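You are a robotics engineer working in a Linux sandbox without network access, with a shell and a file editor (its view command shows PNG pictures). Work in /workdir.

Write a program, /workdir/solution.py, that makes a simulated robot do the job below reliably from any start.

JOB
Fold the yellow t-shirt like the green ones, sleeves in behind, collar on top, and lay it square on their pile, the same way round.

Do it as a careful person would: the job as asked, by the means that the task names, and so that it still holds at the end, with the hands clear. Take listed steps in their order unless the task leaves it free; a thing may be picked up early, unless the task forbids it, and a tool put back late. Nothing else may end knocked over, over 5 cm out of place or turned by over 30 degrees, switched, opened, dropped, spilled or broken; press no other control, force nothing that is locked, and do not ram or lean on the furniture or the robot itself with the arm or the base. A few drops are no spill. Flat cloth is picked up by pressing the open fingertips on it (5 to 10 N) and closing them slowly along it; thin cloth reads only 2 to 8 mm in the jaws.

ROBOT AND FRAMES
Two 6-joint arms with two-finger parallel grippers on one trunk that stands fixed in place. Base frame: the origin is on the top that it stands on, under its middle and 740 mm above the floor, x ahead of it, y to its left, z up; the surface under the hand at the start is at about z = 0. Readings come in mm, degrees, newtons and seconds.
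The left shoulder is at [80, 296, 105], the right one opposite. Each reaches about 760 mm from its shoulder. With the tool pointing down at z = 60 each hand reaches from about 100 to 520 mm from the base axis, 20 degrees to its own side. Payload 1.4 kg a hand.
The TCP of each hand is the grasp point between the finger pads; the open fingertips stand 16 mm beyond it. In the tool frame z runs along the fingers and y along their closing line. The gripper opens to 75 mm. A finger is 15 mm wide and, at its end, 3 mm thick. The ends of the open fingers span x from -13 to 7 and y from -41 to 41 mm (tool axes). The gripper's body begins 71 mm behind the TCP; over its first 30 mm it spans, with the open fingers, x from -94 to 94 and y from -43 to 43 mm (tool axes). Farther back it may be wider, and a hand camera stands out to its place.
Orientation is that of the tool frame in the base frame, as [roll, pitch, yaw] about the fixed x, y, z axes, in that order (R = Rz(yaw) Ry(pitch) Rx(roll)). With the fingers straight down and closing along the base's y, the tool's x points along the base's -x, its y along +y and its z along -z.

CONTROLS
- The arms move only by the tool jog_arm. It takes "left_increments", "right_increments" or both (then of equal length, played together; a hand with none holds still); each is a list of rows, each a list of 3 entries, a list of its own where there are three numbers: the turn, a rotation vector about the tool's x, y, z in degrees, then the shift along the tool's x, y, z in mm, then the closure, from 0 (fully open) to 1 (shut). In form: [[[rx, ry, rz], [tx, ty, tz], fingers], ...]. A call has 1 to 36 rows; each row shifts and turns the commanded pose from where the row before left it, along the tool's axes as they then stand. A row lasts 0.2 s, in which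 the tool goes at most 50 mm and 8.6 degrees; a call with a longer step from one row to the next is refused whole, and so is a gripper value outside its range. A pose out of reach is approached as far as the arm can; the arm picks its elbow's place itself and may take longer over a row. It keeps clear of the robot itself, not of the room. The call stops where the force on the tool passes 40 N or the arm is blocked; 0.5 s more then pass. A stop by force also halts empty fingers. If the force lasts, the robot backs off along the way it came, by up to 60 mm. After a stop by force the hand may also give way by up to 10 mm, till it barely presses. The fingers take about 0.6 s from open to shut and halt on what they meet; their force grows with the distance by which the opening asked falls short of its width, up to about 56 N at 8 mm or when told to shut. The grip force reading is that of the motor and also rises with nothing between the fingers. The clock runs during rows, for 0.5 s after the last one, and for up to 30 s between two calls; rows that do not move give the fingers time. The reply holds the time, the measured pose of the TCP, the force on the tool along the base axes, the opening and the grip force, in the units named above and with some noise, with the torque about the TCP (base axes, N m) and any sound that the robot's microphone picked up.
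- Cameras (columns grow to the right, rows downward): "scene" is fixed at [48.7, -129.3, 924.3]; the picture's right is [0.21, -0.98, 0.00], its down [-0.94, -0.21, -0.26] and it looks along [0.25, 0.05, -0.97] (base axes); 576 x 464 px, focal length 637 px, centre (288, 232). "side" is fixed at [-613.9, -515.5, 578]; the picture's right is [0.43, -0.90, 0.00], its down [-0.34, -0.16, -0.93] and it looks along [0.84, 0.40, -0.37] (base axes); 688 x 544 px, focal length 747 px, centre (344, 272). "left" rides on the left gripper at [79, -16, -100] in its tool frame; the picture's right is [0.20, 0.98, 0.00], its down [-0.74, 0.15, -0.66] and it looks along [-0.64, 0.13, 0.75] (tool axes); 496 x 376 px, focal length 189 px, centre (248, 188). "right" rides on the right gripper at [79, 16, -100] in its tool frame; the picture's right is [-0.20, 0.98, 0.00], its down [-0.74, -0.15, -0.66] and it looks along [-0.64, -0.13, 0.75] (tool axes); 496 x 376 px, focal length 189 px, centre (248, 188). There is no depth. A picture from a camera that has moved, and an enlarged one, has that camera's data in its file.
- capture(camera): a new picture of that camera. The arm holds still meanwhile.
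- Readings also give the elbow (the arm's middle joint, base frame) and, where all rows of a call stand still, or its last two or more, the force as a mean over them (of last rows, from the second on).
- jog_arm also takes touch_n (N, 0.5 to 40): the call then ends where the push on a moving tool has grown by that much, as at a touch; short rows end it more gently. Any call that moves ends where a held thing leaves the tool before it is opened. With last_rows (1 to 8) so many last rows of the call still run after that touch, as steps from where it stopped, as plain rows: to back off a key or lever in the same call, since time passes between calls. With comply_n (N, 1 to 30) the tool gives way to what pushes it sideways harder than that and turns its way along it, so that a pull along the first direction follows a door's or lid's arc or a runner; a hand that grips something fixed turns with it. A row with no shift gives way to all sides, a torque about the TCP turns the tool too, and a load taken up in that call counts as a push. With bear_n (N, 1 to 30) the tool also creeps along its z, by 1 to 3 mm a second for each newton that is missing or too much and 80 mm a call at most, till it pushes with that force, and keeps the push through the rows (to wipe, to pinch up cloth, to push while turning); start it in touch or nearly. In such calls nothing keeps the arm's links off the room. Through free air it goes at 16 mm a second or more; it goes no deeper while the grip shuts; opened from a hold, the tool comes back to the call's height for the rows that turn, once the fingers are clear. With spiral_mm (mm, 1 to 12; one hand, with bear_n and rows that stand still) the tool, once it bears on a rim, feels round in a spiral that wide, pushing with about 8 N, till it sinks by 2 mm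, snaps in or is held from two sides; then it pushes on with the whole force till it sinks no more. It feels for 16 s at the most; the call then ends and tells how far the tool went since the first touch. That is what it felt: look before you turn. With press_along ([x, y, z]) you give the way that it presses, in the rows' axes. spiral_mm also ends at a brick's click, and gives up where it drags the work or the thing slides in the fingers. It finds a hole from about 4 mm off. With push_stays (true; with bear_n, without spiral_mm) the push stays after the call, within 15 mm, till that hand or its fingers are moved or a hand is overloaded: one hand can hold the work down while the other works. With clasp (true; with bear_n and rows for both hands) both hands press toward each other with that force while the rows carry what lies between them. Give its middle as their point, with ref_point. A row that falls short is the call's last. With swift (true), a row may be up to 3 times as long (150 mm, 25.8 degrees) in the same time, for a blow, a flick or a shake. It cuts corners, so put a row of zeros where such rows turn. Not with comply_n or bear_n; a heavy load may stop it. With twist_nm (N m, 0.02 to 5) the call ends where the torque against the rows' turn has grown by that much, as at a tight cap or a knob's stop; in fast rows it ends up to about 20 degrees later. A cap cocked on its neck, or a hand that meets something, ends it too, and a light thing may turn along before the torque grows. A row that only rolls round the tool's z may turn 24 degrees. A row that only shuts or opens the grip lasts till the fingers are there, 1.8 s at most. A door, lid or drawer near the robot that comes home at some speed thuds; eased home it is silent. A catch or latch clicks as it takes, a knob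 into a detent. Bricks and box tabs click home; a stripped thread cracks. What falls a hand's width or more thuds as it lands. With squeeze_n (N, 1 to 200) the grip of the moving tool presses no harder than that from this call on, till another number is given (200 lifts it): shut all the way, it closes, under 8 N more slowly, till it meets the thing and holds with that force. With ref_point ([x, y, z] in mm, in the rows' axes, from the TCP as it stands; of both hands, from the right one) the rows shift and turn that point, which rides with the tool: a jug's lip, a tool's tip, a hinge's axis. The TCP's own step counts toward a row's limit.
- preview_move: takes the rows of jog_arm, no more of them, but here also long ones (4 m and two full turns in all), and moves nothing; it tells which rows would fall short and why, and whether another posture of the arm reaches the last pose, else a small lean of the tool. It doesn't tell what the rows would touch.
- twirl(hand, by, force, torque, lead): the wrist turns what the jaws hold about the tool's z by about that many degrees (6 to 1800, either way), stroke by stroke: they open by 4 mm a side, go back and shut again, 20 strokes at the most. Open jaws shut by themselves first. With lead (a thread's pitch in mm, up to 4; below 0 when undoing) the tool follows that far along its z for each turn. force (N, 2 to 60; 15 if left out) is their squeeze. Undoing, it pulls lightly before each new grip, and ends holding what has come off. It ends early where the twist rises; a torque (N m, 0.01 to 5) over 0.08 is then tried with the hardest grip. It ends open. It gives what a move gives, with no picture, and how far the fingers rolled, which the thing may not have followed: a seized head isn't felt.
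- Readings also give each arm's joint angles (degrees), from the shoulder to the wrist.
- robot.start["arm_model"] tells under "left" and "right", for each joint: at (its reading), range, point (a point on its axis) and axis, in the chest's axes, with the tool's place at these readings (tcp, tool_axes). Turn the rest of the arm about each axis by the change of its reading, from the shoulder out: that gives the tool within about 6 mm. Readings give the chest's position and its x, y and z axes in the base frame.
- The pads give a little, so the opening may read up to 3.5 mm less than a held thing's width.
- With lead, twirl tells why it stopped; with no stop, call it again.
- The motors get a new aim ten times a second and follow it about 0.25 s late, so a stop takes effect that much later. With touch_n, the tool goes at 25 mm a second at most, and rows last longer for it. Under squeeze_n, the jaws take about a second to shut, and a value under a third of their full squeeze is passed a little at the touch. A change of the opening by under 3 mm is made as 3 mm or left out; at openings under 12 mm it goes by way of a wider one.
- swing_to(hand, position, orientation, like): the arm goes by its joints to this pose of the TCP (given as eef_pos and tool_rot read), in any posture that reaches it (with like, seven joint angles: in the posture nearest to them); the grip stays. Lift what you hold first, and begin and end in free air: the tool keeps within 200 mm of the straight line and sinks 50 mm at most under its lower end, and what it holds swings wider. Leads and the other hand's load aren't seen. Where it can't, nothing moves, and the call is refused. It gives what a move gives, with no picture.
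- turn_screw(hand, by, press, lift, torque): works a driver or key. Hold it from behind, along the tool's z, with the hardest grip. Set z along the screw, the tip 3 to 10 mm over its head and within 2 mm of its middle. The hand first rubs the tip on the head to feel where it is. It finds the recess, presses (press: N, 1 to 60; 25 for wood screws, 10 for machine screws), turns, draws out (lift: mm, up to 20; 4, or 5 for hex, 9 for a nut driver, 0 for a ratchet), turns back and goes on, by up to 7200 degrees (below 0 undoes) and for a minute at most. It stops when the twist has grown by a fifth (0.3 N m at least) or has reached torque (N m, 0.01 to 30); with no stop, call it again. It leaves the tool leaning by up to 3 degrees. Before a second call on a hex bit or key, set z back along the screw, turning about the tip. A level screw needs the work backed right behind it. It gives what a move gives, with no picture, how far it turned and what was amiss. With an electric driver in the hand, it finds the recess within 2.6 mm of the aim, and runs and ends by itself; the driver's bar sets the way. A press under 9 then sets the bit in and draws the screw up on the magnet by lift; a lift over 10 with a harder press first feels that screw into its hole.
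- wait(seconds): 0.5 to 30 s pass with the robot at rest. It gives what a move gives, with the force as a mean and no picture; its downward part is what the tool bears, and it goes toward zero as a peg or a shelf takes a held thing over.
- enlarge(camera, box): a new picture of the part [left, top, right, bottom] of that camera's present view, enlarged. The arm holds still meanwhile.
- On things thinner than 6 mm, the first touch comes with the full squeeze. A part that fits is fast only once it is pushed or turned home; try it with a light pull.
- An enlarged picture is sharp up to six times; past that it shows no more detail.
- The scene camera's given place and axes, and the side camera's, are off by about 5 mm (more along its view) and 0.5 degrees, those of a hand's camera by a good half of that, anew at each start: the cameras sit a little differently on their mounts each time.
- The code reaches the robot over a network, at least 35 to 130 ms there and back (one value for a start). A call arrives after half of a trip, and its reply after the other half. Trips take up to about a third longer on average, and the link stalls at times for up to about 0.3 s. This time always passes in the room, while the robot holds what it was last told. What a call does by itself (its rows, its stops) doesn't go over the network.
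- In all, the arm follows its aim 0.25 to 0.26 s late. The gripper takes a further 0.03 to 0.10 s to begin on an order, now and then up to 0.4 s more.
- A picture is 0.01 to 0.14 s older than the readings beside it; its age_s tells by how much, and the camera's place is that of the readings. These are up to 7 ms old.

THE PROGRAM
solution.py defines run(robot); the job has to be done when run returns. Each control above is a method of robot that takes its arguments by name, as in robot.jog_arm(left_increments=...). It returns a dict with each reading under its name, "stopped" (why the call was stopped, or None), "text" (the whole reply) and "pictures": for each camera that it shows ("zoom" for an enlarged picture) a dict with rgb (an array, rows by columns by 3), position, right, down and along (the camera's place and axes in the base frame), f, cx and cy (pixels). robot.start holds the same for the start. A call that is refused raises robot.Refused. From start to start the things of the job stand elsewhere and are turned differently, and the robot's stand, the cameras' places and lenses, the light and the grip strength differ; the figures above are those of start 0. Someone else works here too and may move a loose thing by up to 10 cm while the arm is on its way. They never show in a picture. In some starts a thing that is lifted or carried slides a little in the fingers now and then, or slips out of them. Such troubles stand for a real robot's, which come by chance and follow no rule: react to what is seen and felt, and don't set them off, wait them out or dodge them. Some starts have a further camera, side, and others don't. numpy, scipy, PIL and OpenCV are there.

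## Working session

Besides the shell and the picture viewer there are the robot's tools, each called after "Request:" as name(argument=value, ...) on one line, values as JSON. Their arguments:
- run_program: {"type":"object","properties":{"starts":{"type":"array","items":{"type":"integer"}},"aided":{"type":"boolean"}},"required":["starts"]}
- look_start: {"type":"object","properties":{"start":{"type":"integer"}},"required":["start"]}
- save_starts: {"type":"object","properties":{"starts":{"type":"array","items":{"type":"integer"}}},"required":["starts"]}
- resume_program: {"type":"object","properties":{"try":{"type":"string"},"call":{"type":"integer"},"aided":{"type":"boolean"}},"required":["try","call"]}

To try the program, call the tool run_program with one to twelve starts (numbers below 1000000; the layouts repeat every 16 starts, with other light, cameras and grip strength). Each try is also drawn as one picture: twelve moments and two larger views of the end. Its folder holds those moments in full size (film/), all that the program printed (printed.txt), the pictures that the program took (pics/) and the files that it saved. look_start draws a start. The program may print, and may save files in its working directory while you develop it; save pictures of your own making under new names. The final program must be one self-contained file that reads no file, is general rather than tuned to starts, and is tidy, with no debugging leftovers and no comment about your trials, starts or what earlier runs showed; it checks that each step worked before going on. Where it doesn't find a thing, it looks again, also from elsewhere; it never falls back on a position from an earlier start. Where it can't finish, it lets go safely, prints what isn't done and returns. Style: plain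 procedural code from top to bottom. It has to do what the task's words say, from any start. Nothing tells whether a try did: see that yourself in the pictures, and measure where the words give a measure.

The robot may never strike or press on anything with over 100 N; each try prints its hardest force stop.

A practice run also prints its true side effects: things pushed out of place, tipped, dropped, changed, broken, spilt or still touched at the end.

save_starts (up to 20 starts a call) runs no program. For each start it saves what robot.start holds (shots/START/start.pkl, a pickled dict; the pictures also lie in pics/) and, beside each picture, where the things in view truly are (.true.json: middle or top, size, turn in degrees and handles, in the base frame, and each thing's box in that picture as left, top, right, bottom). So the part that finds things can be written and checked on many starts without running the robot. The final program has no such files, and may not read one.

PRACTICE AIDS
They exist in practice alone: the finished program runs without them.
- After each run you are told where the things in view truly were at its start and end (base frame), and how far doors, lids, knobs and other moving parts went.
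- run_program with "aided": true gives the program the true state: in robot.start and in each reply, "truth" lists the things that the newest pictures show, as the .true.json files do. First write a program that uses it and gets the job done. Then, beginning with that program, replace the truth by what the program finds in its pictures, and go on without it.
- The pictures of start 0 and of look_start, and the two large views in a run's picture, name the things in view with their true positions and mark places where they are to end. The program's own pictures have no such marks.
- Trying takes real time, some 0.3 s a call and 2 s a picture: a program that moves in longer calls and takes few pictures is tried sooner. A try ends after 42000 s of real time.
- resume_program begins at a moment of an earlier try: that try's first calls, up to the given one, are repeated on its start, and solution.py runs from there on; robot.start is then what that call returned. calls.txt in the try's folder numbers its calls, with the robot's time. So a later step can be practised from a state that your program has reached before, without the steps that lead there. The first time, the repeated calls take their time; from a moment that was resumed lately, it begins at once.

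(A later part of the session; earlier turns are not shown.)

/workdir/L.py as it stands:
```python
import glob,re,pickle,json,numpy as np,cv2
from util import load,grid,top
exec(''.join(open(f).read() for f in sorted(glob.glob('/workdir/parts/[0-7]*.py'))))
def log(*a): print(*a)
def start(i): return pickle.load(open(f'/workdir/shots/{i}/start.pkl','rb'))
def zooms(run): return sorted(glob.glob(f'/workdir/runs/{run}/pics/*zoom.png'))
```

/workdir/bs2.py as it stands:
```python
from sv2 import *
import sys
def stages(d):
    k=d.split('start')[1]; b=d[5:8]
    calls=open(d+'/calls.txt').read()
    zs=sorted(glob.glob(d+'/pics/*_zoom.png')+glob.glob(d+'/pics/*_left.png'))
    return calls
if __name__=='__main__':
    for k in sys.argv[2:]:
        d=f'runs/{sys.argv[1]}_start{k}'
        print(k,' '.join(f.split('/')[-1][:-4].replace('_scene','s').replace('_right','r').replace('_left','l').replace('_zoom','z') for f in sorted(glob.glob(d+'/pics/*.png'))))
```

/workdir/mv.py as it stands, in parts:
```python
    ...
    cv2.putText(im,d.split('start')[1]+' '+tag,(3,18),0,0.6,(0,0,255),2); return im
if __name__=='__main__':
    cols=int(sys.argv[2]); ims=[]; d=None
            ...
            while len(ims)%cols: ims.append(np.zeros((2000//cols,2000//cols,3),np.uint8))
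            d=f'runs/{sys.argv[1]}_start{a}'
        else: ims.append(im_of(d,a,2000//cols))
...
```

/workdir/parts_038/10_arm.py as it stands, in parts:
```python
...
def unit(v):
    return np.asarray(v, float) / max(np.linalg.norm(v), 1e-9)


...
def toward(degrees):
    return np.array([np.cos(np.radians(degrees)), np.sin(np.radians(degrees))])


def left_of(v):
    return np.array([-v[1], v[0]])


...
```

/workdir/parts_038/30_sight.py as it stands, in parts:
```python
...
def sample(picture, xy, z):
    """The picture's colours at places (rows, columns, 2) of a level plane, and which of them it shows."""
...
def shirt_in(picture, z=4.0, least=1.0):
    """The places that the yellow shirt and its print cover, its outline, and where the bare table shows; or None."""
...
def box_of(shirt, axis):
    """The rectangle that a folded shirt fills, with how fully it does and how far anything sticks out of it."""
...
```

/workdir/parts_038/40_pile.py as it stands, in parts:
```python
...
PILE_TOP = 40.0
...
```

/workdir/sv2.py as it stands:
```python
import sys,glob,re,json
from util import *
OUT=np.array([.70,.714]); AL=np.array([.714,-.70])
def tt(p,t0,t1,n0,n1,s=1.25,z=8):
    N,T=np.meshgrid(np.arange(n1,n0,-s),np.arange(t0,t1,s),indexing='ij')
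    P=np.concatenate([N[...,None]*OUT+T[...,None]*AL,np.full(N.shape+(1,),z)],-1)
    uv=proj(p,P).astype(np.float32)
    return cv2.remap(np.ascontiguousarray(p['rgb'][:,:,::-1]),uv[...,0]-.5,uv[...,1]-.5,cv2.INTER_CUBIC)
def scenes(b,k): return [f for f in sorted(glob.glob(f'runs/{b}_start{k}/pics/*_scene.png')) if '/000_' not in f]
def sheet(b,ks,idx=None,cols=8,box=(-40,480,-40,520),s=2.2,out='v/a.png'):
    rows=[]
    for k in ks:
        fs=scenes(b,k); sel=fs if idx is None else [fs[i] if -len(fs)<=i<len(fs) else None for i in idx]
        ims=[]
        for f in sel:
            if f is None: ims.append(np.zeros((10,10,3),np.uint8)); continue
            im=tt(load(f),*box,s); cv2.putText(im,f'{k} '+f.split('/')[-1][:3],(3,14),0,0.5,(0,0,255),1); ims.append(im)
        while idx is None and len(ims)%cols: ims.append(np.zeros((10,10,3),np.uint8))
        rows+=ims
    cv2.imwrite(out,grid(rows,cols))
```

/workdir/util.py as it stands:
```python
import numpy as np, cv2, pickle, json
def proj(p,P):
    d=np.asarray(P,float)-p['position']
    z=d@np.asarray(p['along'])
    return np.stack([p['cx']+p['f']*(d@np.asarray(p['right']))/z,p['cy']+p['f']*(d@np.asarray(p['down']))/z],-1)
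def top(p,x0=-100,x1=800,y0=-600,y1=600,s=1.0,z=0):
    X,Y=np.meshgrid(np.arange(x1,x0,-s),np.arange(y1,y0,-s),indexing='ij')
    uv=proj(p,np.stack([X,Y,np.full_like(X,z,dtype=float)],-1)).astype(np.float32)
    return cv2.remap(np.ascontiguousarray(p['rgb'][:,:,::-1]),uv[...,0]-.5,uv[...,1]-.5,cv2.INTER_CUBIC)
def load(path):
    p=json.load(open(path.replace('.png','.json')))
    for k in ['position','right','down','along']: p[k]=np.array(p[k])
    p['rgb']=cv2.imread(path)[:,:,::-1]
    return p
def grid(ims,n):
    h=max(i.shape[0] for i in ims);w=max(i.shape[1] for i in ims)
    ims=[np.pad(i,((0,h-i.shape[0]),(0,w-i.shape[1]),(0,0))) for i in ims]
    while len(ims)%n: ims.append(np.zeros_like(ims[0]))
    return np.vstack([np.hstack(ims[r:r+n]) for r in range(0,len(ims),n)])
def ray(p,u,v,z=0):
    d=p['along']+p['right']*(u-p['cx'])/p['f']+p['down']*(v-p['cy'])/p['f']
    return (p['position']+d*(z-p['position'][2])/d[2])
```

Request:
run_program(starts=[97,102,109,99,105,108], aided=true)

```text
start 97: the program ran to its end; ended at 347 s after 218 calls; force stops 0; side effects: none; picture: runs/038_start97/film.png
truly, at the start (base frame, mm): yellow stamped t-shirt middle [228.0, -173.0, 30.0], its own corners (two of the hem, then the upper outer ends) [[195.0, -189.0, 2.0], [161.0, -141.0, 2.0], [174.0, -181.0, 23.0], [252.0, -148.0, 2.0]], the middle of its top edge [207.0, -104.0, 2.0], 21% lying open; folded green t-shirt middle [397.0, -492.0, 31.0], turned -24.0 degrees; folded green t-shirt middle [397.0, -480.0, 10.0], turned -27.0 degrees
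truly, at the end (base frame, mm): yellow stamped t-shirt middle [281.0, -31.0, 14.0], its own corners (two of the hem, then the upper outer ends) [[288.0, 134.0, 2.0], [219.0, 58.0, 27.0], [235.0, -269.0, 12.0], [312.0, 44.0, 4.0]], the middle of its top edge [364.0, -89.0, 2.0], 42% lying open; folded green t-shirt middle [395.0, -485.0, 31.0], turned -33.0 degrees; folded green t-shirt middle [395.0, -479.0, 10.0], turned -33.0 degrees
Not done: time cap

start 102: the program ran to its end; ended at 252 s after 160 calls; force stops 0; side effects: none; picture: runs/038_start102/film.png
truly, at the start (base frame, mm): yellow stamped t-shirt middle [228.0, -173.0, 30.0], its own corners (two of the hem, then the upper outer ends) [[195.0, -189.0, 2.0], [161.0, -141.0, 2.0], [174.0, -181.0, 23.0], [252.0, -148.0, 2.0]], the middle of its top edge [207.0, -104.0, 2.0], 21% lying open; folded green t-shirt middle [525.0, -378.0, 31.0], turned -11.0 degrees; folded green t-shirt middle [524.0, -370.0, 10.0], turned -14.0 degrees
truly, at the end (base frame, mm): yellow stamped t-shirt middle [532.0, -411.0, 56.0], its own corners (two of the hem, then the upper outer ends) [[518.0, -345.0, 57.0], [608.0, -363.0, 52.0], [561.0, -414.0, 55.0], [499.0, -439.0, 47.0]], the middle of its top edge [582.0, -311.0, 46.0], 27% lying open; folded green t-shirt middle [533.0, -390.0, 31.0], turned -18.0 degrees; folded green t-shirt middle [530.0, -376.0, 10.0], turned -18.0 degrees
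The t-shirt lies folded on the pile.

start 109: the program ran to its end; ended at 351 s after 180 calls; force stops 0; side effects: none; picture: runs/038_start109/film.png
truly, at the start (base frame, mm): yellow stamped t-shirt middle [228.0, -173.0, 30.0], its own corners (two of the hem, then the upper outer ends) [[195.0, -189.0, 2.0], [161.0, -141.0, 2.0], [174.0, -181.0, 23.0], [252.0, -148.0, 2.0]], the middle of its top edge [207.0, -104.0, 2.0], 21% lying open; folded green t-shirt middle [450.0, -528.0, 31.0], turned -41.0 degrees; folded green t-shirt middle [453.0, -515.0, 10.0], turned -43.0 degrees
truly, at the end (base frame, mm): yellow stamped t-shirt middle [305.0, -5.0, 10.0], its own corners (two of the hem, then the upper outer ends) [[445.0, 168.0, 14.0], [501.0, 89.0, 25.0], [236.0, -81.0, 35.0], [201.0, -22.0, 35.0]], the middle of its top edge [168.0, -136.0, 2.0], 53% lying open; folded green t-shirt middle [450.0, -528.0, 31.0], turned -41.0 degrees; folded green t-shirt middle [453.0, -515.0, 10.0], turned -43.0 degrees
Not done: time cap

start 99: the program ran to its end; ended at 170 s after 105 calls; force stops 0; side effects: none; picture: runs/038_start99/film.png
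truly, at the start (base frame, mm): yellow stamped t-shirt middle [228.0, -173.0, 30.0], its own corners (two of the hem, then the upper outer ends) [[195.0, -189.0, 2.0], [161.0, -141.0, 2.0], [174.0, -181.0, 23.0], [252.0, -148.0, 2.0]], the middle of its top edge [207.0, -104.0, 2.0], 21% lying open; folded green t-shirt middle [450.0, -426.0, 31.0], turned -71.0 degrees; folded green t-shirt middle [453.0, -417.0, 10.0], turned -73.0 degrees
truly, at the end (base frame, mm): yellow stamped t-shirt middle [441.0, -421.0, 56.0], its own corners (two of the hem, then the upper outer ends) [[508.0, -345.0, 57.0], [522.0, -431.0, 49.0], [463.0, -461.0, 59.0], [428.0, -342.0, 44.0]], the middle of its top edge [541.0, -373.0, 43.0], 30% lying open; folded green t-shirt middle [447.0, -413.0, 31.0], turned -66.0 degrees; folded green t-shirt middle [453.0, -414.0, 10.0], turned -72.0 degrees
The t-shirt lies folded on the pile.

start 105: the program ran to its end; ended at 195 s after 123 calls; force stops 0; side effects: none; picture: runs/038_start105/film.png
truly, at the start (base frame, mm): yellow stamped t-shirt middle [228.0, -173.0, 30.0], its own corners (two of the hem, then the upper outer ends) [[195.0, -189.0, 2.0], [161.0, -141.0, 2.0], [174.0, -181.0, 23.0], [252.0, -148.0, 2.0]], the middle of its top edge [207.0, -104.0, 2.0], 21% lying open; folded green t-shirt middle [524.0, -372.0, 31.0], turned -68.0 degrees; folded green t-shirt middle [528.0, -362.0, 10.0], turned -71.0 degrees
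truly, at the end (base frame, mm): yellow stamped t-shirt middle [522.0, -375.0, 55.0], its own corners (two of the hem, then the upper outer ends) [[603.0, -322.0, 49.0], [591.0, -418.0, 55.0], [530.0, -437.0, 51.0], [517.0, -306.0, 49.0]], the middle of its top edge [634.0, -327.0, 41.0], 30% lying open; folded green t-shirt middle [524.0, -370.0, 31.0], turned -67.0 degrees
The t-shirt lies folded on the pile.

start 108: the program ran to its end; ended at 347 s after 213 calls; force stops 0; side effects: none; picture: runs/038_start108/film.png
truly, at the start (base frame, mm): yellow stamped t-shirt middle [228.0, -173.0, 30.0], its own corners (two of the hem, then the upper outer ends) [[195.0, -189.0, 2.0], [161.0, -141.0, 2.0], [174.0, -181.0, 23.0], [252.0, -148.0, 2.0]], the middle of its top edge [207.0, -104.0, 2.0], 21% lying open; folded green t-shirt middle [493.0, -341.0, 31.0], turned -45.0 degrees; folded green t-shirt middle [498.0, -332.0, 10.0], turned -48.0 degrees
truly, at the end (base frame, mm): yellow stamped t-shirt middle [341.0, 4.0, 9.0], its own corners (two of the hem, then the upper outer ends) [[438.0, 205.0, 41.0], [513.0, 61.0, 21.0], [312.0, -114.0, 9.0], [306.0, -49.0, 16.0]], the middle of its top edge [217.0, -144.0, 8.0], 49% lying open; folded green t-shirt middle [493.0, -341.0, 31.0], turned -45.0 degrees; folded green t-shirt middle [498.0, -332.0, 10.0], turned -48.0 degrees
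Not done: time cap
```

```bash
cd /workdir; cp -r parts parts_038; for k in 97 102 109 99 105 108; do echo == $k; grep -E "LOOK|flat|HALF|BOX|holds|left behind|BAD|FINAL|FAULT|STOP|ARMS|REACH|OFF|BACK|NO GRIP|laid|slid" runs/038_start$k/log.txt | sed 's/array//g; s/np.float64//g' | cut -c1-150 | uniq; done
```

```text
== 97
LOOK 2.4 area 30 print 0 []
LOOK 32.5 area 106 print 0 ['ends']
  flat 137 320 425 18.0 [220. 433.] 47
LOOK 52.1 area 137 print 0 ['ends', 'hem']
HALF 105.0 322 3 [-294.   10.] [([400., -87.]), ([408.,  73.])] [([390., -57.]), ([394.,  47.])] [((8.748436583520629), (81.45379838664763)), ((25.748
BOX 115.1 [345.  14.] 38 [227. 192.] 0.97 10
  slid 150 of 150 front 10 lead -25 [ 406. -480.   10.]
  holds left [52. 90.] 59 91
  holds right [ 54. -87.] 59 89
  left behind -41.936842196661374
  laid 173.8 l [370,-259,71,56,21,-92] e[-2,-8,-10] gap 4.3 r [475,-326,74,0,17,-74] e[-5,2,4] gap 7.0
BOX 188.0 [ 409. -344.] 54 [220. 200.] 0.96 9
FINAL [ 10. -16.] -5 [220. 200.] green 12
BOX 188.0 [ 409. -344.] 54 [220. 200.] 0.96 9
FINAL [ 10. -16.] -5 [220. 200.] green 12
  slid 117 of 115 front 0 lead 5 [ 395. -339.    7.]
STOP stopped in row 6 (right hand): the arm was blocked; the commanded pose is now the measured one [] [([196.0, -368.0, 19.0], [-1.4, -0.4, 3.5])]
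  slid 86 of 88 front 4 lead -10 [ 311. -438.   19.]
BACK 216.7 [ 33. -19.]
  slid 34 of 39 front 15 lead -35 [ 513. -551.   11.]
BACK 229.0 [-19.  13.]
BOX 229.0 [ 407. -475.] 55 [224. 205.] 0.96 12
FINAL [ 10. -16.] -5 [224. 205.] green 0
FAULT 229.0 the t-shirt does not lie square on the pile
LOOK 243.5 area 51 print 0 []
LOOK 269.9 area 57 print 0 ['drawn', 'ends']
STOP stopped in row 13 (left hand): the held thing left the tool; the commanded pose is now the measured one [] [([322.0, 258.0, 363.0], [-1.0, -0.9, 
LOOK 302.2 area 31 print 0 ['drawn', 'ends', 'ends']
NO GRIP
== 102
LOOK 2.6 area 31 print 0 []
LOOK 32.9 area 104 print 0 ['ends']
  flat 139 322 425 11.0 [225. 435.] 44
LOOK 53.1 area 139 print 0 ['ends', 'hem']
HALF 114.6 330 6 [-297.    3.] [([393., -77.]), ([406.,  82.])] [([387., -47.]), ([384.,  48.])] [((16.37007852839566), (114.0773895835336)), ((14.169
BOX 124.2 [344.  44.] 43 [228. 198.] 0.97 7
  slid 114 of 120 front 16 lead -36 [ 555. -409.   23.]
  holds left [ 42. 101.] 59 98
  holds right [ 44. -95.] 59 98
STOP None ["row 1 (row 1: the arm can't take that pose from this posture; short by 0.0 mm and 3.0 degr"] [([348.0, 121.0, 9.0], [0.8, -0.3, -0.2])]
  left behind -8.186886515062644
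REACH left -3.5 [ 416. -395.  229.  108.   -4.   23.    1.]
  laid 196.2 l [461,-219,68,55,29,-92] e[-2,-1,-15] gap 6.8 r [588,-244,82,19,18,-76] e[-9,2,6] gap 4.0
BOX 206.2 [ 520. -305.] 77 [211. 191.] 0.96 10
FINAL [-18. -25.] 1 [211. 191.] green 15
OFF 206.2 [-18. -25.]
BOX 221.1 [ 506. -298.] 73 [213. 193.] 0.95 13
FINAL [-15. -10.] -3 [213. 193.] green 6
BOX 221.1 [ 506. -298.] 73 [213. 193.] 0.95 13
FINAL [-15. -10.] -3 [213. 193.] green 6
  slid 88 of 88 front 8 lead -20 [ 510. -238.   15.]
  slid 57 of 60 front 0 lead 20 [ 434. -355.   10.]
BACK 248.3 [ 7. -9.]
BOX 248.3 [ 549. -407.] 72 [214. 196.] 0.96 13
FINAL [-14. -10.] -3 [214. 196.] green 17
FAULT 248.3 None
== 109
LOOK 2.6 area 31 print 0 []
LOOK 78.0 area 105 print 100 ['drawn', 'ends']
LOOK 98.1 area 139 print 385 ['drawn', 'ends', 'hem']
ARMS 19.0 13 14 [[344, 258, 20, 3, 0, -12], [77, 69, 20, -9, 0, -3]]
LOOK 123.7 area 106 print 345 ['drawn', 'ends', 'hem', 'ends']
  flat 125 390 343 42.0 [218. 417.] 44
LOOK 142.9 area 125 print 0 ['drawn', 'ends', 'hem', 'ends', 'hem']
LOOK 163.1 area 118 print 283 ['drawn', 'ends', 'hem', 'ends', 'hem', 'hem']
LOOK 184.3 area 110 print 234 ['drawn', 'ends', 'hem', 'ends', 'hem', 'hem', 'ends']
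LOOK 203.8 area 101 print 0 ['drawn', 'ends', 'hem', 'ends', 'hem', 'hem', 'ends', 'hem']
LOOK 223.8 area 112 print 0 ['drawn', 'ends', 'hem', 'ends', 'hem', 'hem', 'ends', 'hem', 'hem']
LOOK 261.6 area 108 print 0 ['drawn', 'ends', 'hem', 'ends', 'hem', 'hem', 'ends', 'hem', 'hem', 'ends']
  flat 123 295 420 12.0 [222. 419.] 44
LOOK 281.6 area 123 print 0 ['drawn', 'ends', 'hem', 'ends', 'hem', 'hem', 'ends', 'hem', 'hem', 'ends', 'hem']
== 99
LOOK 2.4 area 31 print 0 []
LOOK 40.1 area 108 print 0 ['ends']
  flat 134 323 413 8.0 [211. 429.] 45
LOOK 59.8 area 134 print 0 ['ends', 'hem']
HALF 110.6 336 -9 [-310.   -5.] [([395., -87.]), ([408.,  78.])] [([388., -56.]), ([392.,  53.])] [((20.034392145202663), (103.78993795382387)), ((11.
BOX 120.2 [334.  42.] 45 [222. 192.] 0.99 11
  holds left [54. 95.] 56 93
  holds right [ 60. -92.] 57 96
  left behind -33.550646836187006
  laid 158.2 l [476,-353,93,87,2,-76] e[-10,-3,4] gap 6.5 r [523,-474,76,15,17,-47] e[-3,4,2] gap 4.1
BOX 167.1 [ 454. -412.] 19 [219. 203.] 0.97 8
FINAL [ 2. 11.] 1 [219. 203.] green 0
BOX 167.1 [ 454. -412.] 19 [219. 203.] 0.97 8
FINAL [ 2. 11.] 1 [219. 203.] green 0
BOX 167.1 [ 454. -412.] 19 [219. 203.] 0.97 8
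FINAL [ 2. 11.] 1 [219. 203.] green 0
FAULT 167.1 None
== 105
LOOK 2.4 area 30 print 0 []
LOOK 48.3 area 107 print 0 ['ends']
  flat 137 322 434 13.0 [212. 440.] 48
LOOK 67.9 area 137 print 0 ['ends', 'hem']
HALF 123.8 338 -2 [-310.   -2.] [([406., -79.]), ([414.,  79.])] [([406., -61.]), ([401.,  54.])] [((12.071308690257894), (90.63558427362281)), ((23.7
BOX 133.6 [342.  46.] 45 [227. 204.] 0.96 10
  holds left [50. 81.] 59 99
  holds right [  45. -103.] 59 105
  left behind -18.616523038478235
REACH left -4.5 [ 568. -297.   89.   92.   12.  -78.    1.]
  laid 183.4 l [564,-298,95,91,11,-76] e[-4,-1,6] gap 6.5 r [590,-416,76,25,9,-40] e[-11,5,0] gap 4.3
BOX 192.1 [ 539. -366.] 10 [217. 205.] 0.96 10
FINAL [ 5. -5.] -8 [217. 205.] green 8
BOX 192.1 [ 539. -366.] 10 [217. 205.] 0.96 10
FINAL [ 5. -5.] -8 [217. 205.] green 8
BOX 192.1 [ 539. -366.] 10 [217. 205.] 0.96 10
FINAL [ 5. -5.] -8 [217. 205.] green 8
FAULT 192.1 None
== 108
LOOK 2.4 area 30 print 0 []
LOOK 41.1 area 103 print 0 ['ends']
  flat 133 316 416 3.0 [209. 423.] 46
LOOK 60.5 area 133 print 0 ['ends', 'hem']
ARMS 21.0 1 11 [[135, -80, 28, 34, 1, 14], [230, -146, 11, 0, 12, 41]]
HALF 121.2 328 -16 [-297.  -14.] [([394., -92.]), ([387.,  86.])] [([388., -63.]), ([364.,  51.])] [((13.558072395481801), (99.04033384697381)), ((17.
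BOX 131.2 [320.  52.] 56 [229. 221.] 0.93 10
BAD FOLD 131.2
LOOK 131.2 area 47 print 427 []
LOOK 197.4 area 89 print 0 ['drawn', 'ends']
LOOK 227.8 area 117 print 0 ['drawn', 'ends', 'ends']
LOOK 255.0 area 103 print 0 ['drawn', 'ends', 'ends', 'ends']
  flat 134 318 415 7.0 [209. 445.] 52
LOOK 275.0 area 134 print 0 ['drawn', 'ends', 'ends', 'ends', 'hem']
REACH left -4.0 [546.  60. -16.  26.  29. -41.   1.]
```

```bash
cd /workdir && python bs2.py 038 97 102 109 99 105 108
```

```text
97 000l 000r 000s 000_side 002s 009s 021s 032s 035l 036r 040s 042s 044s 047s 050l 051r 054l 057s 059s 061s 064s 067l 074r 077s 083s 085r 088r 090r 108r 111r 115l 121r 125s 127z 128r 129l 132z 133r 134l 140r 168r 179r 186s 203s 224s 235s 242s
102 000l 000r 000s 000_side 002s 009s 021s 032s 035l 036r 039r 043s 045s 047s 051s 055l 056r 058r 062s 064s 066s 069s 073l 079r 081r 085s 091s 093r 096r 112r 114r 119l 126l 128l 134r 138s 140z 141r 142l 145z 146r 147l 153r 164r 188r
109 000l 000r 000s 000_side 002s 033s 042s 054s 065s 078s 088s 098s 110s 119s 128s 150s 159s 162l 163r 165r 168s 170s 173s 176l 177r 179l 184l 187l 189l 192s 194s 196s 199s 202r 204r 206r
99 000l 000r 000s 000_side 002s 009s 028s 039s 042l 044r 047s 049s 051s 054s 057l 059r 062s 064s 067s 071l 077r 081s 087s 089r 092r 094r 099l 105r 108s 110z 111r 112l 115z 116r 117l 123r
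105 000l 000r 000s 000_side 002s 021s 034s 045s 048l 049r 052r 056s 058s 062s 065l 067r 070s 072s 074s 077s 080l 083l 089r 093s 099s 101r 103r 106r 110l 113l 119r 121r 126r 130s 132z 133r 134l 137z 138r 139l 145r
108 000l 000r 000s 000_side 002s 009s 028s 039s 042l 043r 046r 049s 051s 053s 057s 060l 062r 068l 071s 073s 076s 079l 085r 088r 091s 097s 098s 110s 124s 140s 161s 178s 187s 190l 191r 193r 196s 198s 200s 203s 206l 207r 212l 214l 216l 220s 222s 224s 228s 231l 236r 238r
```

```bash
cd /workdir && cat > fin.py <<'E'
from L import *
from sv2 import tt
import sys
def log(*a): pass
def topview(f,size=330):
    p=load(f); s=shirt_in(p,PILE_TOP+16)
    if s is None: return cv2.resize(cv2.imread(f),(size,size))
    ax=unit(s['points'].mean(0)-s['print'].mean(0)) if len(s['print']) else toward(45)
    b=box_of(s,ax); st=np.linspace(-165,165,size); xy=b['middle']-st[:,None,None]*b['axis']-st[None,:,None]*left_of(b['axis'])
    return np.ascontiguousarray(sample(p,xy,PILE_TOP+10)[0][...,::-1].astype(np.uint8))
if __name__=='__main__':
    cols=int(sys.argv[2]); ims=[]; size=min(2000//cols,340)
    for a in sys.argv[3:]:
        if a.isdigit():
            while len(ims)%cols: ims.append(np.zeros((size,size,3),np.uint8))
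            d=f'runs/{sys.argv[1]}_start{a}'; continue
        f=glob.glob(f"{d}/pics/{a[:3]}_{dict(s='scene',S='scene',W='scene',r='right',l='left',z='zoom',v='right')[a[3]]}.png")[0]
        im={'s':lambda: tt(load(f),50,380,70,400,330/size),'S':lambda: tt(load(f),-30,470,-20,480,500/size),'W':lambda: tt(load(f),-100,600,-130,570,700/size),'v':lambda: topview(f,size)}.get(a[3],lambda: cv2.resize(cv2.imread(f)[:300,80:420] if a[3] in 'rl' else cv2.imread(f),(size,size)))()
        cv2.putText(im,d.split('start')[1]+' '+a,(3,16),0,0.55,(0,0,255),2); ims.append(im[:size,:size])
    cv2.imwrite('v/a.png',grid(ims,cols))
E
python fin.py 038 6 97 047S 064S 083s 132z 140v 179v 102 051S 069S 091s 153v 164v 188v 99 054S 067S 087s 110z 115z 123v 105 062S 077S 099s 132z 137z 145v 108 039S 057S 076S 091S 097s 228S 2>&1 | tail -1
```

```text
(no output)
```

View /workdir/v/a.png

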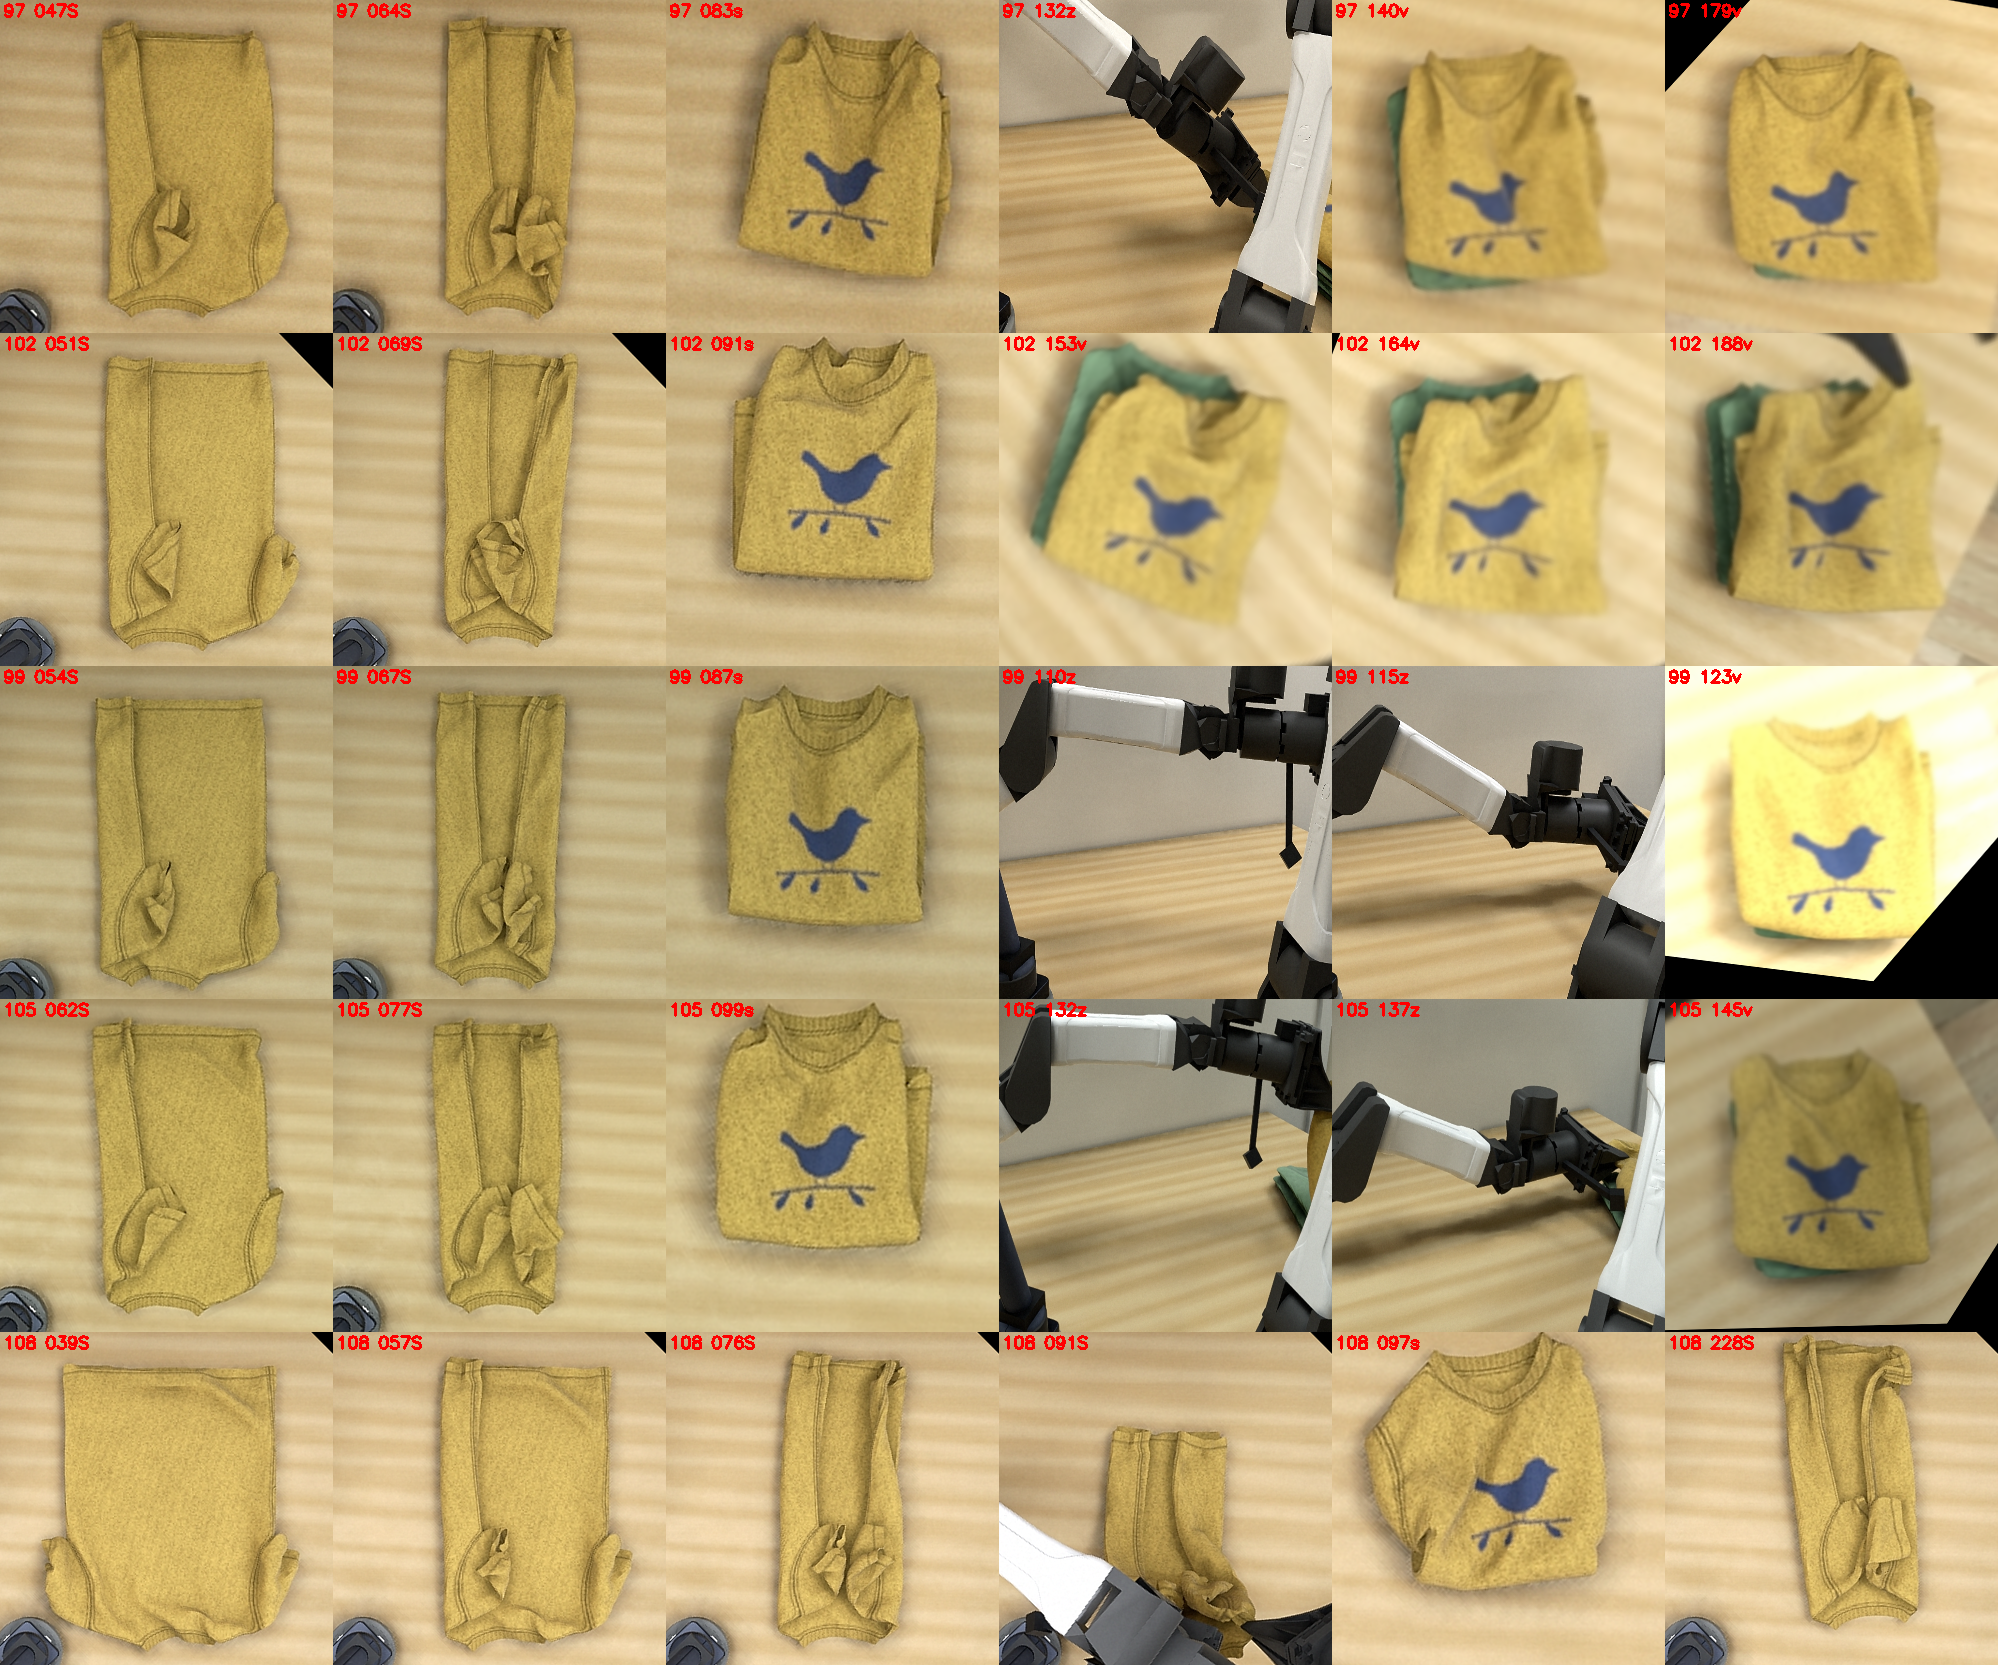

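```bash
cd /workdir && for k in 97 102 99 105 108; do echo == $k; grep -v truth runs/038_start$k/log.txt | sed -n '/STRIP/,/BOX/p' | sed '/BOX/q' | sed 's/array//g; s/np.float64//g; s/, /,/g' | grep -v hover | awk '/STRIP/{c++; if(c<=2)next} {print}' | cut -c1-140; grep truth runs/038_start$k/log.txt | tail -1; done
```

```text
== 97
  edge left 2.5 [352. 250.   4.]
  edge right 7.5 [107.  90.   7.]
  pinch 59.1 l [360,241,1,4,4,-58] e[-1,4,15] gap 2.2 r [114,84,7,-2,4,34] e[-7,6,21] gap 2.2
  past 61.9 [1,3,3,6,7,9,10,10,11,13,14,15,14,18,21,24,26,28] [ 8. 36.]
  past 63.4 [-1,3,2,2,0,0,2,0,1,1,4,4,4,5,7,10,11,12] [ 2. 12.]
  past 64.6 [-2,0,-1,-2,-1,-1,-1,-1,-1,-3,-4,-3,-2,-2,0,1,4,4] [-3.  1.]
STRIP 69.1 -1.0 [94,96,95,93,92,91,92,91,90,89,88,88,87,86,88,87,89,89,90,92] 12.0
STRIP 69.1 1.0 [145,149,152,155,157,159,160,161,160,158,159,159,162,175,180,176,172,165,149,126] 96.0
  edge left 10.5 [560.  31.  17.]
  edge right 4.5 [ 349. -203.    3.]
  edge left None [570.  22.  18.]
  pinch 78.5 l [568,31,18,40,24,-38] e[25,-15,29] gap 2.2 r [343,-197,3,1,-1,-25] e[6,-1,17] gap 3.8
  past 80.5 [-3,-1,0,3,8,10,12,11,9,10,10,10,9,9,17,8,5,5] [ 4. 13.]
  past 81.7 [-1,1,3,4,8,9,10,9,8,9,9,8,8,8,10,11,5,5] [ 7. 12.]
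  past 82.9 [-3,1,2,3,6,7,5,4,4,5,5,4,4,4,5,4,2,3] [5. 6.]
STRIP 87.7 -1.0 [91,92,92,92,92,91,91,91,92,92,90,92,89,87,90,88,88,88,87,89] 8.0
STRIP 87.7 1.0 [93,96,98,98,101,100,100,99,97,96,95,94,92,91,91,92,86,85,84,78] 10.0
  edge left 9.5 [132. -88.   8.]
  pinch 94.8 l [149,-87,8,2,7,15] e[-5,1,21] gap 5.0
  edge right 2.5 [ 224. -187.    4.]
  pinch 102.2 r [220,-166,3,5,5,40] e[1,-2,13] gap 2.8
  lifted 105.0 l [152,-99,205,24,2,-16] e[7,-6,5] gap 3.4 r [222,-178,190,31,29,67] e[3,-4,-10] gap 2.8
HALF 105.0 322 3 [-294.   10.] [([400.,-87.]),([408., 73.])] [([390.,-57.]),([394., 47.])] [((8.748436583520629),(81.45379838664763)),((25.7
  half 109.1 l [368,111,44,19,-5,-12] e[-4,4,8] gap 3.4 r [439,28,42,9,36,106] e[-7,-7,6] gap 2.8
BOX 115.1 [345.  14.] 38 [227. 192.] 0.97 10
   truth [[[290,134,2],[222,60,32],[246,-271,24],[311,45,4]],[364,-90,2],0.41,54,[[216,-262,29],[262,-280,22],[309,156,12],[188,122,11]]]
== 102
  edge left 4.5 [346. 249.   4.]
  edge right 12.5 [110.  82.   6.]
  edge right 7.5 [105.  86.   6.]
  pinch 63.1 l [354,241,2,3,3,-56] e[-4,1,16] gap 1.9 r [114,76,4,-8,0,20] e[-5,2,19] gap 3.0
  past 65.5 [8,10,9,8,9,8,9,9,10,10,10,10,8,10,11,11,12,12] [15. 20.]
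  past 67.0 [4,7,6,5,7,8,9,8,8,9,7,7,7,6,8,8,9,8] [12. 14.]
  past 68.3 [-3,-1,-1,0,2,1,2,1,1,1,0,0,-1,0,2,1,0,1] [-1.  1.]
STRIP 73.4 -1.0 [94,95,95,95,96,96,95,94,92,92,89,87,86,85,86,86,85,83,83] 5.0
STRIP 73.4 1.0 [149,154,157,157,159,160,161,161,160,161,162,160,169,193,199,198,190,179,165] 117.0
  edge left -2.5 [564.  28.  14.]
  edge right -5.5 [ 361. -211.    4.]
  edge right 0.5 [ 353. -206.    1.]
  pinch 83.4 l [567,37,14,38,23,-35] e[21,-19,29] gap 1.7 r [345,-201,0,1,-1,-25] e[9,-4,17] gap 2.3
  past 86.2 [10,8,7,7,7,9,10,10,11,11,11,12,12,14,14,16,99,99] [14. 26.]
  past 87.7 [1,-1,-2,0,1,1,1,2,0,2,1,2,2,4,4,5,6,99] [-0.  9.]
  past 89.0 [-2,-4,-6,-4,-2,-4,-3,-3,-3,-3,-3,-3,-1,-1,-1,-1,0,0] [-6. -0.]
STRIP 94.0 -1.0 [96,98,97,96,97,96,95,94,92,91,88,88,86,87,87,86,84,83,81] 5.0
STRIP 94.0 1.0 [98,96,94,94,94,94,92,90,89,87,87,86,85,86,86,85,84,84,82] 3.0
  edge left 3.5 [135. -81.   4.]
  pinch 101.5 l [154,-78,3,3,6,17] e[-7,-1,20] gap 3.5
  edge right -3.5 [ 223. -183.    4.]
  edge right 9.5 [ 223. -172.    5.]
  pinch 111.6 r [220,-150,3,6,5,44] e[3,0,13] gap 3.1
  lifted 114.6 l [154,-90,204,23,2,-13] e[6,-3,4] gap 3.5 r [225,-161,195,34,34,69] e[6,-2,-5] gap 3.1
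HALF 114.6 330 6 [-297.    3.] [([393.,-77.]),([406., 82.])] [([387.,-47.]),([384., 48.])] [((16.37007852839566),(114.0773895835336)),((14.1
  half 119.1 l [373,116,43,24,-5,-9] e[-4,3,7] gap 3.5 r [447,43,52,16,35,106] e[0,-4,16] gap 3.1
BOX 124.2 [344.  44.] 43 [228. 198.] 0.97 7
   truth [[[518,-345,57],[608,-363,52],[561,-414,55],[499,-439,47]],[582,-311,46],0.27,88,[[412,-459,53],[591,-534,57],[646,-321,55],[502,-297,53]]]
== 99
  edge left 5.5 [331. 253.   6.]
  edge right 6.5 [112.  82.   6.]
  pinch 67.2 l [337,243,0,3,3,-57] e[-3,0,11] gap 1.9 r [121,77,4,-4,1,20] e[-6,8,19] gap 3.0
  past 69.4 [7,8,9,12,13,15,15,16,18,18,19,18,20,21,23,25,26,27] [20. 36.]
  past 71.1 [-3,-2,-1,-1,1,2,3,3,4,4,5,6,5,6,7,10,12,12] [-2. 13.]
  past 72.4 [-3,-2,-2,-3,-3,-2,-1,0,0,-1,-1,-1,-2,-1,0,1,4,5] [-4.  0.]
STRIP 77.0 -1.0 [93,95,95,94,94,93,93,92,92,91,91,89,87,87,87,87,89,88,89] 9.0
STRIP 77.0 1.0 [154,157,158,160,159,161,160,160,160,160,160,159,172,173,174,173,177,175,165] 95.0
  edge left 6.5 [557.  32.  18.]
  edge right 3.5 [ 341. -202.    5.]
  pinch 84.5 l [561,40,17,37,23,-36] e[23,-18,28] gap 2.2 r [336,-198,3,1,-1,-24] e[10,-6,15] gap 2.2
  past 86.7 [5,5,6,6,7,5,3,2,3,3,4,3,3,4,4,7,9,10] [10. 13.]
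  past 88.0 [-3,-4,-5,-3,-2,-1,0,0,0,-1,-1,0,1,1,2,5,6,6] [-6.  8.]
STRIP 92.8 -1.0 [93,95,95,93,94,94,93,92,91,91,91,89,87,85,86,86,87,87,89] 8.0
STRIP 92.8 1.0 [97,97,97,95,94,93,92,91,91,90,89,89,87,87,88,88,90,87,84] 8.0
  edge left -0.5 [119. -77.  10.]
  pinch 100.2 l [134,-76,10,2,5,13] e[-8,-1,21] gap 3.5
  edge right -0.5 [ 213. -181.    3.]
  pinch 107.7 r [210,-161,2,5,4,44] e[3,-3,14] gap 2.7
  lifted 110.6 l [138,-84,206,21,1,-17] e[7,-2,6] gap 3.2 r [213,-172,197,36,29,71] e[4,-4,-3] gap 2.7
HALF 110.6 336 -9 [-310.   -5.] [([395.,-87.]),([408., 78.])] [([388.,-56.]),([392., 53.])] [((20.034392145202663),(103.78993795382387)),((1
  half 115.2 l [360,139,43,24,-8,-8] e[0,0,7] gap 3.2 r [440,56,50,14,29,110] e[4,-4,14] gap 2.4
BOX 120.2 [334.  42.] 45 [222. 192.] 0.99 11
   truth [[[508,-345,57],[522,-431,49],[463,-461,59],[428,-342,44]],[541,-373,43],0.3,79,[[384,-551,51],[575,-443,61],[498,-289,56],[329,-370,62]]]
== 105
  edge left 5.5 [341. 255.   5.]
  edge right -10.5 [107.  77.  10.]
  edge right 4.5 [119.  70.  10.]
  pinch 77.4 l [348,249,3,4,3,-59] e[-2,3,15] gap 2.5 r [130,66,9,-5,1,17] e[-8,3,22] gap 1.8
  past 80.3 [0,4,4,5,7,7,8,8,9,11,11,12,12,14,16,18,21,21] [ 9. 29.]
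  past 81.7 [0,3,3,3,2,1,0,-1,0,2,1,2,1,1,5,5,7,9] [4. 8.]
STRIP 86.8 -1.0 [94,97,96,95,94,94,92,91,92,92,90,91,89,90,91,91,94,93,92,90] 12.0
STRIP 86.8 1.0 [155,154,153,158,159,161,161,160,161,159,160,159,180,178,171,168,166,163,151,133] 94.0
  edge left None [563.  30.  19.]
  edge right 7.5 [ 354. -193.    6.]
  pinch 94.3 l [567,40,19,39,25,-39] e[23,-16,30] gap 1.8 r [349,-189,4,0,-2,-26] e[7,-7,15] gap 3.2
  past 96.3 [5,6,7,9,9,9,9,9,8,8,10,9,9,6,10,18,6,8] [14. 14.]
  past 97.8 [1,3,4,6,6,6,7,7,5,5,6,3,2,0,2,8,1,4] [11.  4.]
  past 99.0 [-7,-6,-1,0,2,2,4,4,4,5,4,1,0,-1,-1,5,-1,1] [0. 2.]
STRIP 103.8 -1.0 [93,94,96,95,94,93,94,92,91,90,90,90,90,89,89,89,89,87,85,83] 7.0
STRIP 103.8 1.0 [92,92,94,95,95,96,95,95,96,95,94,91,90,88,86,95,83,83,82,80] 12.0
  edge left 20.5 [135. -97.  10.]
  edge left 5.5 [121. -95.   9.]
  pinch 113.5 l [135,-91,7,1,6,12] e[-9,4,20] gap 3.2
  edge right 5.5 [ 231. -191.    5.]
  pinch 121.0 r [229,-168,4,5,5,37] e[3,-2,14] gap 2.9
  lifted 123.8 l [142,-103,200,23,2,-18] e[7,-4,0] gap 3.2 r [228,-182,187,28,28,61] e[2,-4,-13] gap 2.5
HALF 123.8 338 -2 [-310.   -2.] [([406.,-79.]),([414., 79.])] [([406.,-61.]),([401., 54.])] [((12.071308690257894),(90.63558427362281)),((23
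  half 128.6 l [354,131,45,20,-3,-10] e[0,1,9] gap 3.2 r [450,56,53,12,25,121] e[-3,-5,17] gap 2.5
BOX 133.6 [342.  46.] 45 [227. 204.] 0.96 10
   truth [[[603,-322,49],[591,-418,55],[530,-437,51],[517,-306,49]],[634,-327,41],0.3,80,[[458,-500,49],[619,-459,42],[607,-263,52],[413,-317,52]]]
== 108
  edge left 3.5 [329. 256.   3.]
  edge right 11.5 [113.  72.   7.]
  edge right 7.5 [107.  79.   8.]
  pinch 69.8 l [338,246,1,4,3,-58] e[1,2,14] gap 2.2 r [115,68,7,-12,1,17] e[-7,1,20] gap 4.7
  past 72.2 [1,4,8,10,11,14,14,16,17,17,17,15,15,16,16,17,17,14] [14. 29.]
  past 73.6 [-6,-2,-1,2,3,6,7,8,9,9,10,10,9,11,12,13,14,14] [ 0. 21.]
  past 75.0 [-7,-3,-2,0,0,1,2,4,5,3,3,3,2,2,3,4,6,8] [-2.  6.]
STRIP 80.4 -1.0 [89,92,93,94,93,94,94,95,95,94,93,92,89,90,90,90,91,91,90] 10.0
STRIP 80.4 1.0 [161,160,156,156,157,157,156,156,157,157,156,154,172,189,189,181,174,162,153] 106.0
  edge left None [553.  20.  10.]
  edge right -2.5 [ 338. -204.    5.]
  pinch 87.7 l [555,30,8,36,25,-38] e[22,-16,26] gap 0.0 r [331,-199,1,2,-1,-24] e[10,-2,14] gap 1.9
  edge left None [544.  27.  11.]
  pinch 93.2 l [545,35,8,36,25,-38] e[22,-13,25] gap 2.8
  past 95.5 [-12,-11,-13,-13,-13,-13,-15,-9,-5,-1,1,4,8,8,12,15,16,14] [-8. 26.]
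  past 96.9 [-9,-10,-11,-13,-13,-13,-13,-15,-12,-7,-4,-2,0,1,3,5,6,3] [-8.  7.]
STRIP 101.5 -1.0 [88,91,92,93,92,95,94,95,96,96,94,94,93,93,92,92,93,94,92] 13.0
STRIP 101.5 1.0 [86,85,82,81,80,79,78,77,81,85,87,89,89,90,92,92,91,89,85] 9.0
  edge left 4.5 [114. -80.   7.]
  pinch 108.7 l [132,-77,6,2,5,12] e[-10,0,19] gap 2.2
  edge right -6.5 [ 234. -182.    5.]
  edge right 2.5 [ 232. -169.    6.]
  pinch 118.4 r [231,-146,4,6,5,41] e[4,-1,13] gap 2.8
ARMS 21.0 1 11 [[135,-80,28,34,1,14],[230,-146,11,0,12,41]]
  lifted 121.2 l [134,-90,206,21,2,-17] e[7,-4,6] gap 2.2 r [234,-159,196,29,33,64] e[6,-3,-4] gap 2.5
HALF 121.2 328 -16 [-297.  -14.] [([394.,-92.]),([387., 86.])] [([388.,-63.]),([364., 51.])] [((13.558072395481801),(99.04033384697381)),((1
  half 125.7 l [337,133,42,19,-1,-9] e[-3,3,6] gap 2.2 r [437,63,49,9,23,122] e[-3,-4,13] gap 2.5
BOX 131.2 [320.  52.] 56 [229. 221.] 0.93 10
   truth [[[438,213,42],[513,65,22],[318,-109,9],[308,-45,16]],[223,-147,2],0.5,42,[[159,-90,11],[255,-192,4],[533,104,19],[417,234,11]]]
```

```bash
cd /workdir && python fin.py 038 7 108 079l 085r 088r 091S 231l 236r 238r 97 067l 074r 077S 115l 121r 128r 129l 105 083l 089r 093S 113l 126r 138r 139l 102 073l 081r 085S 128l 134r 146r 147l
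```

```text
(no output)
```

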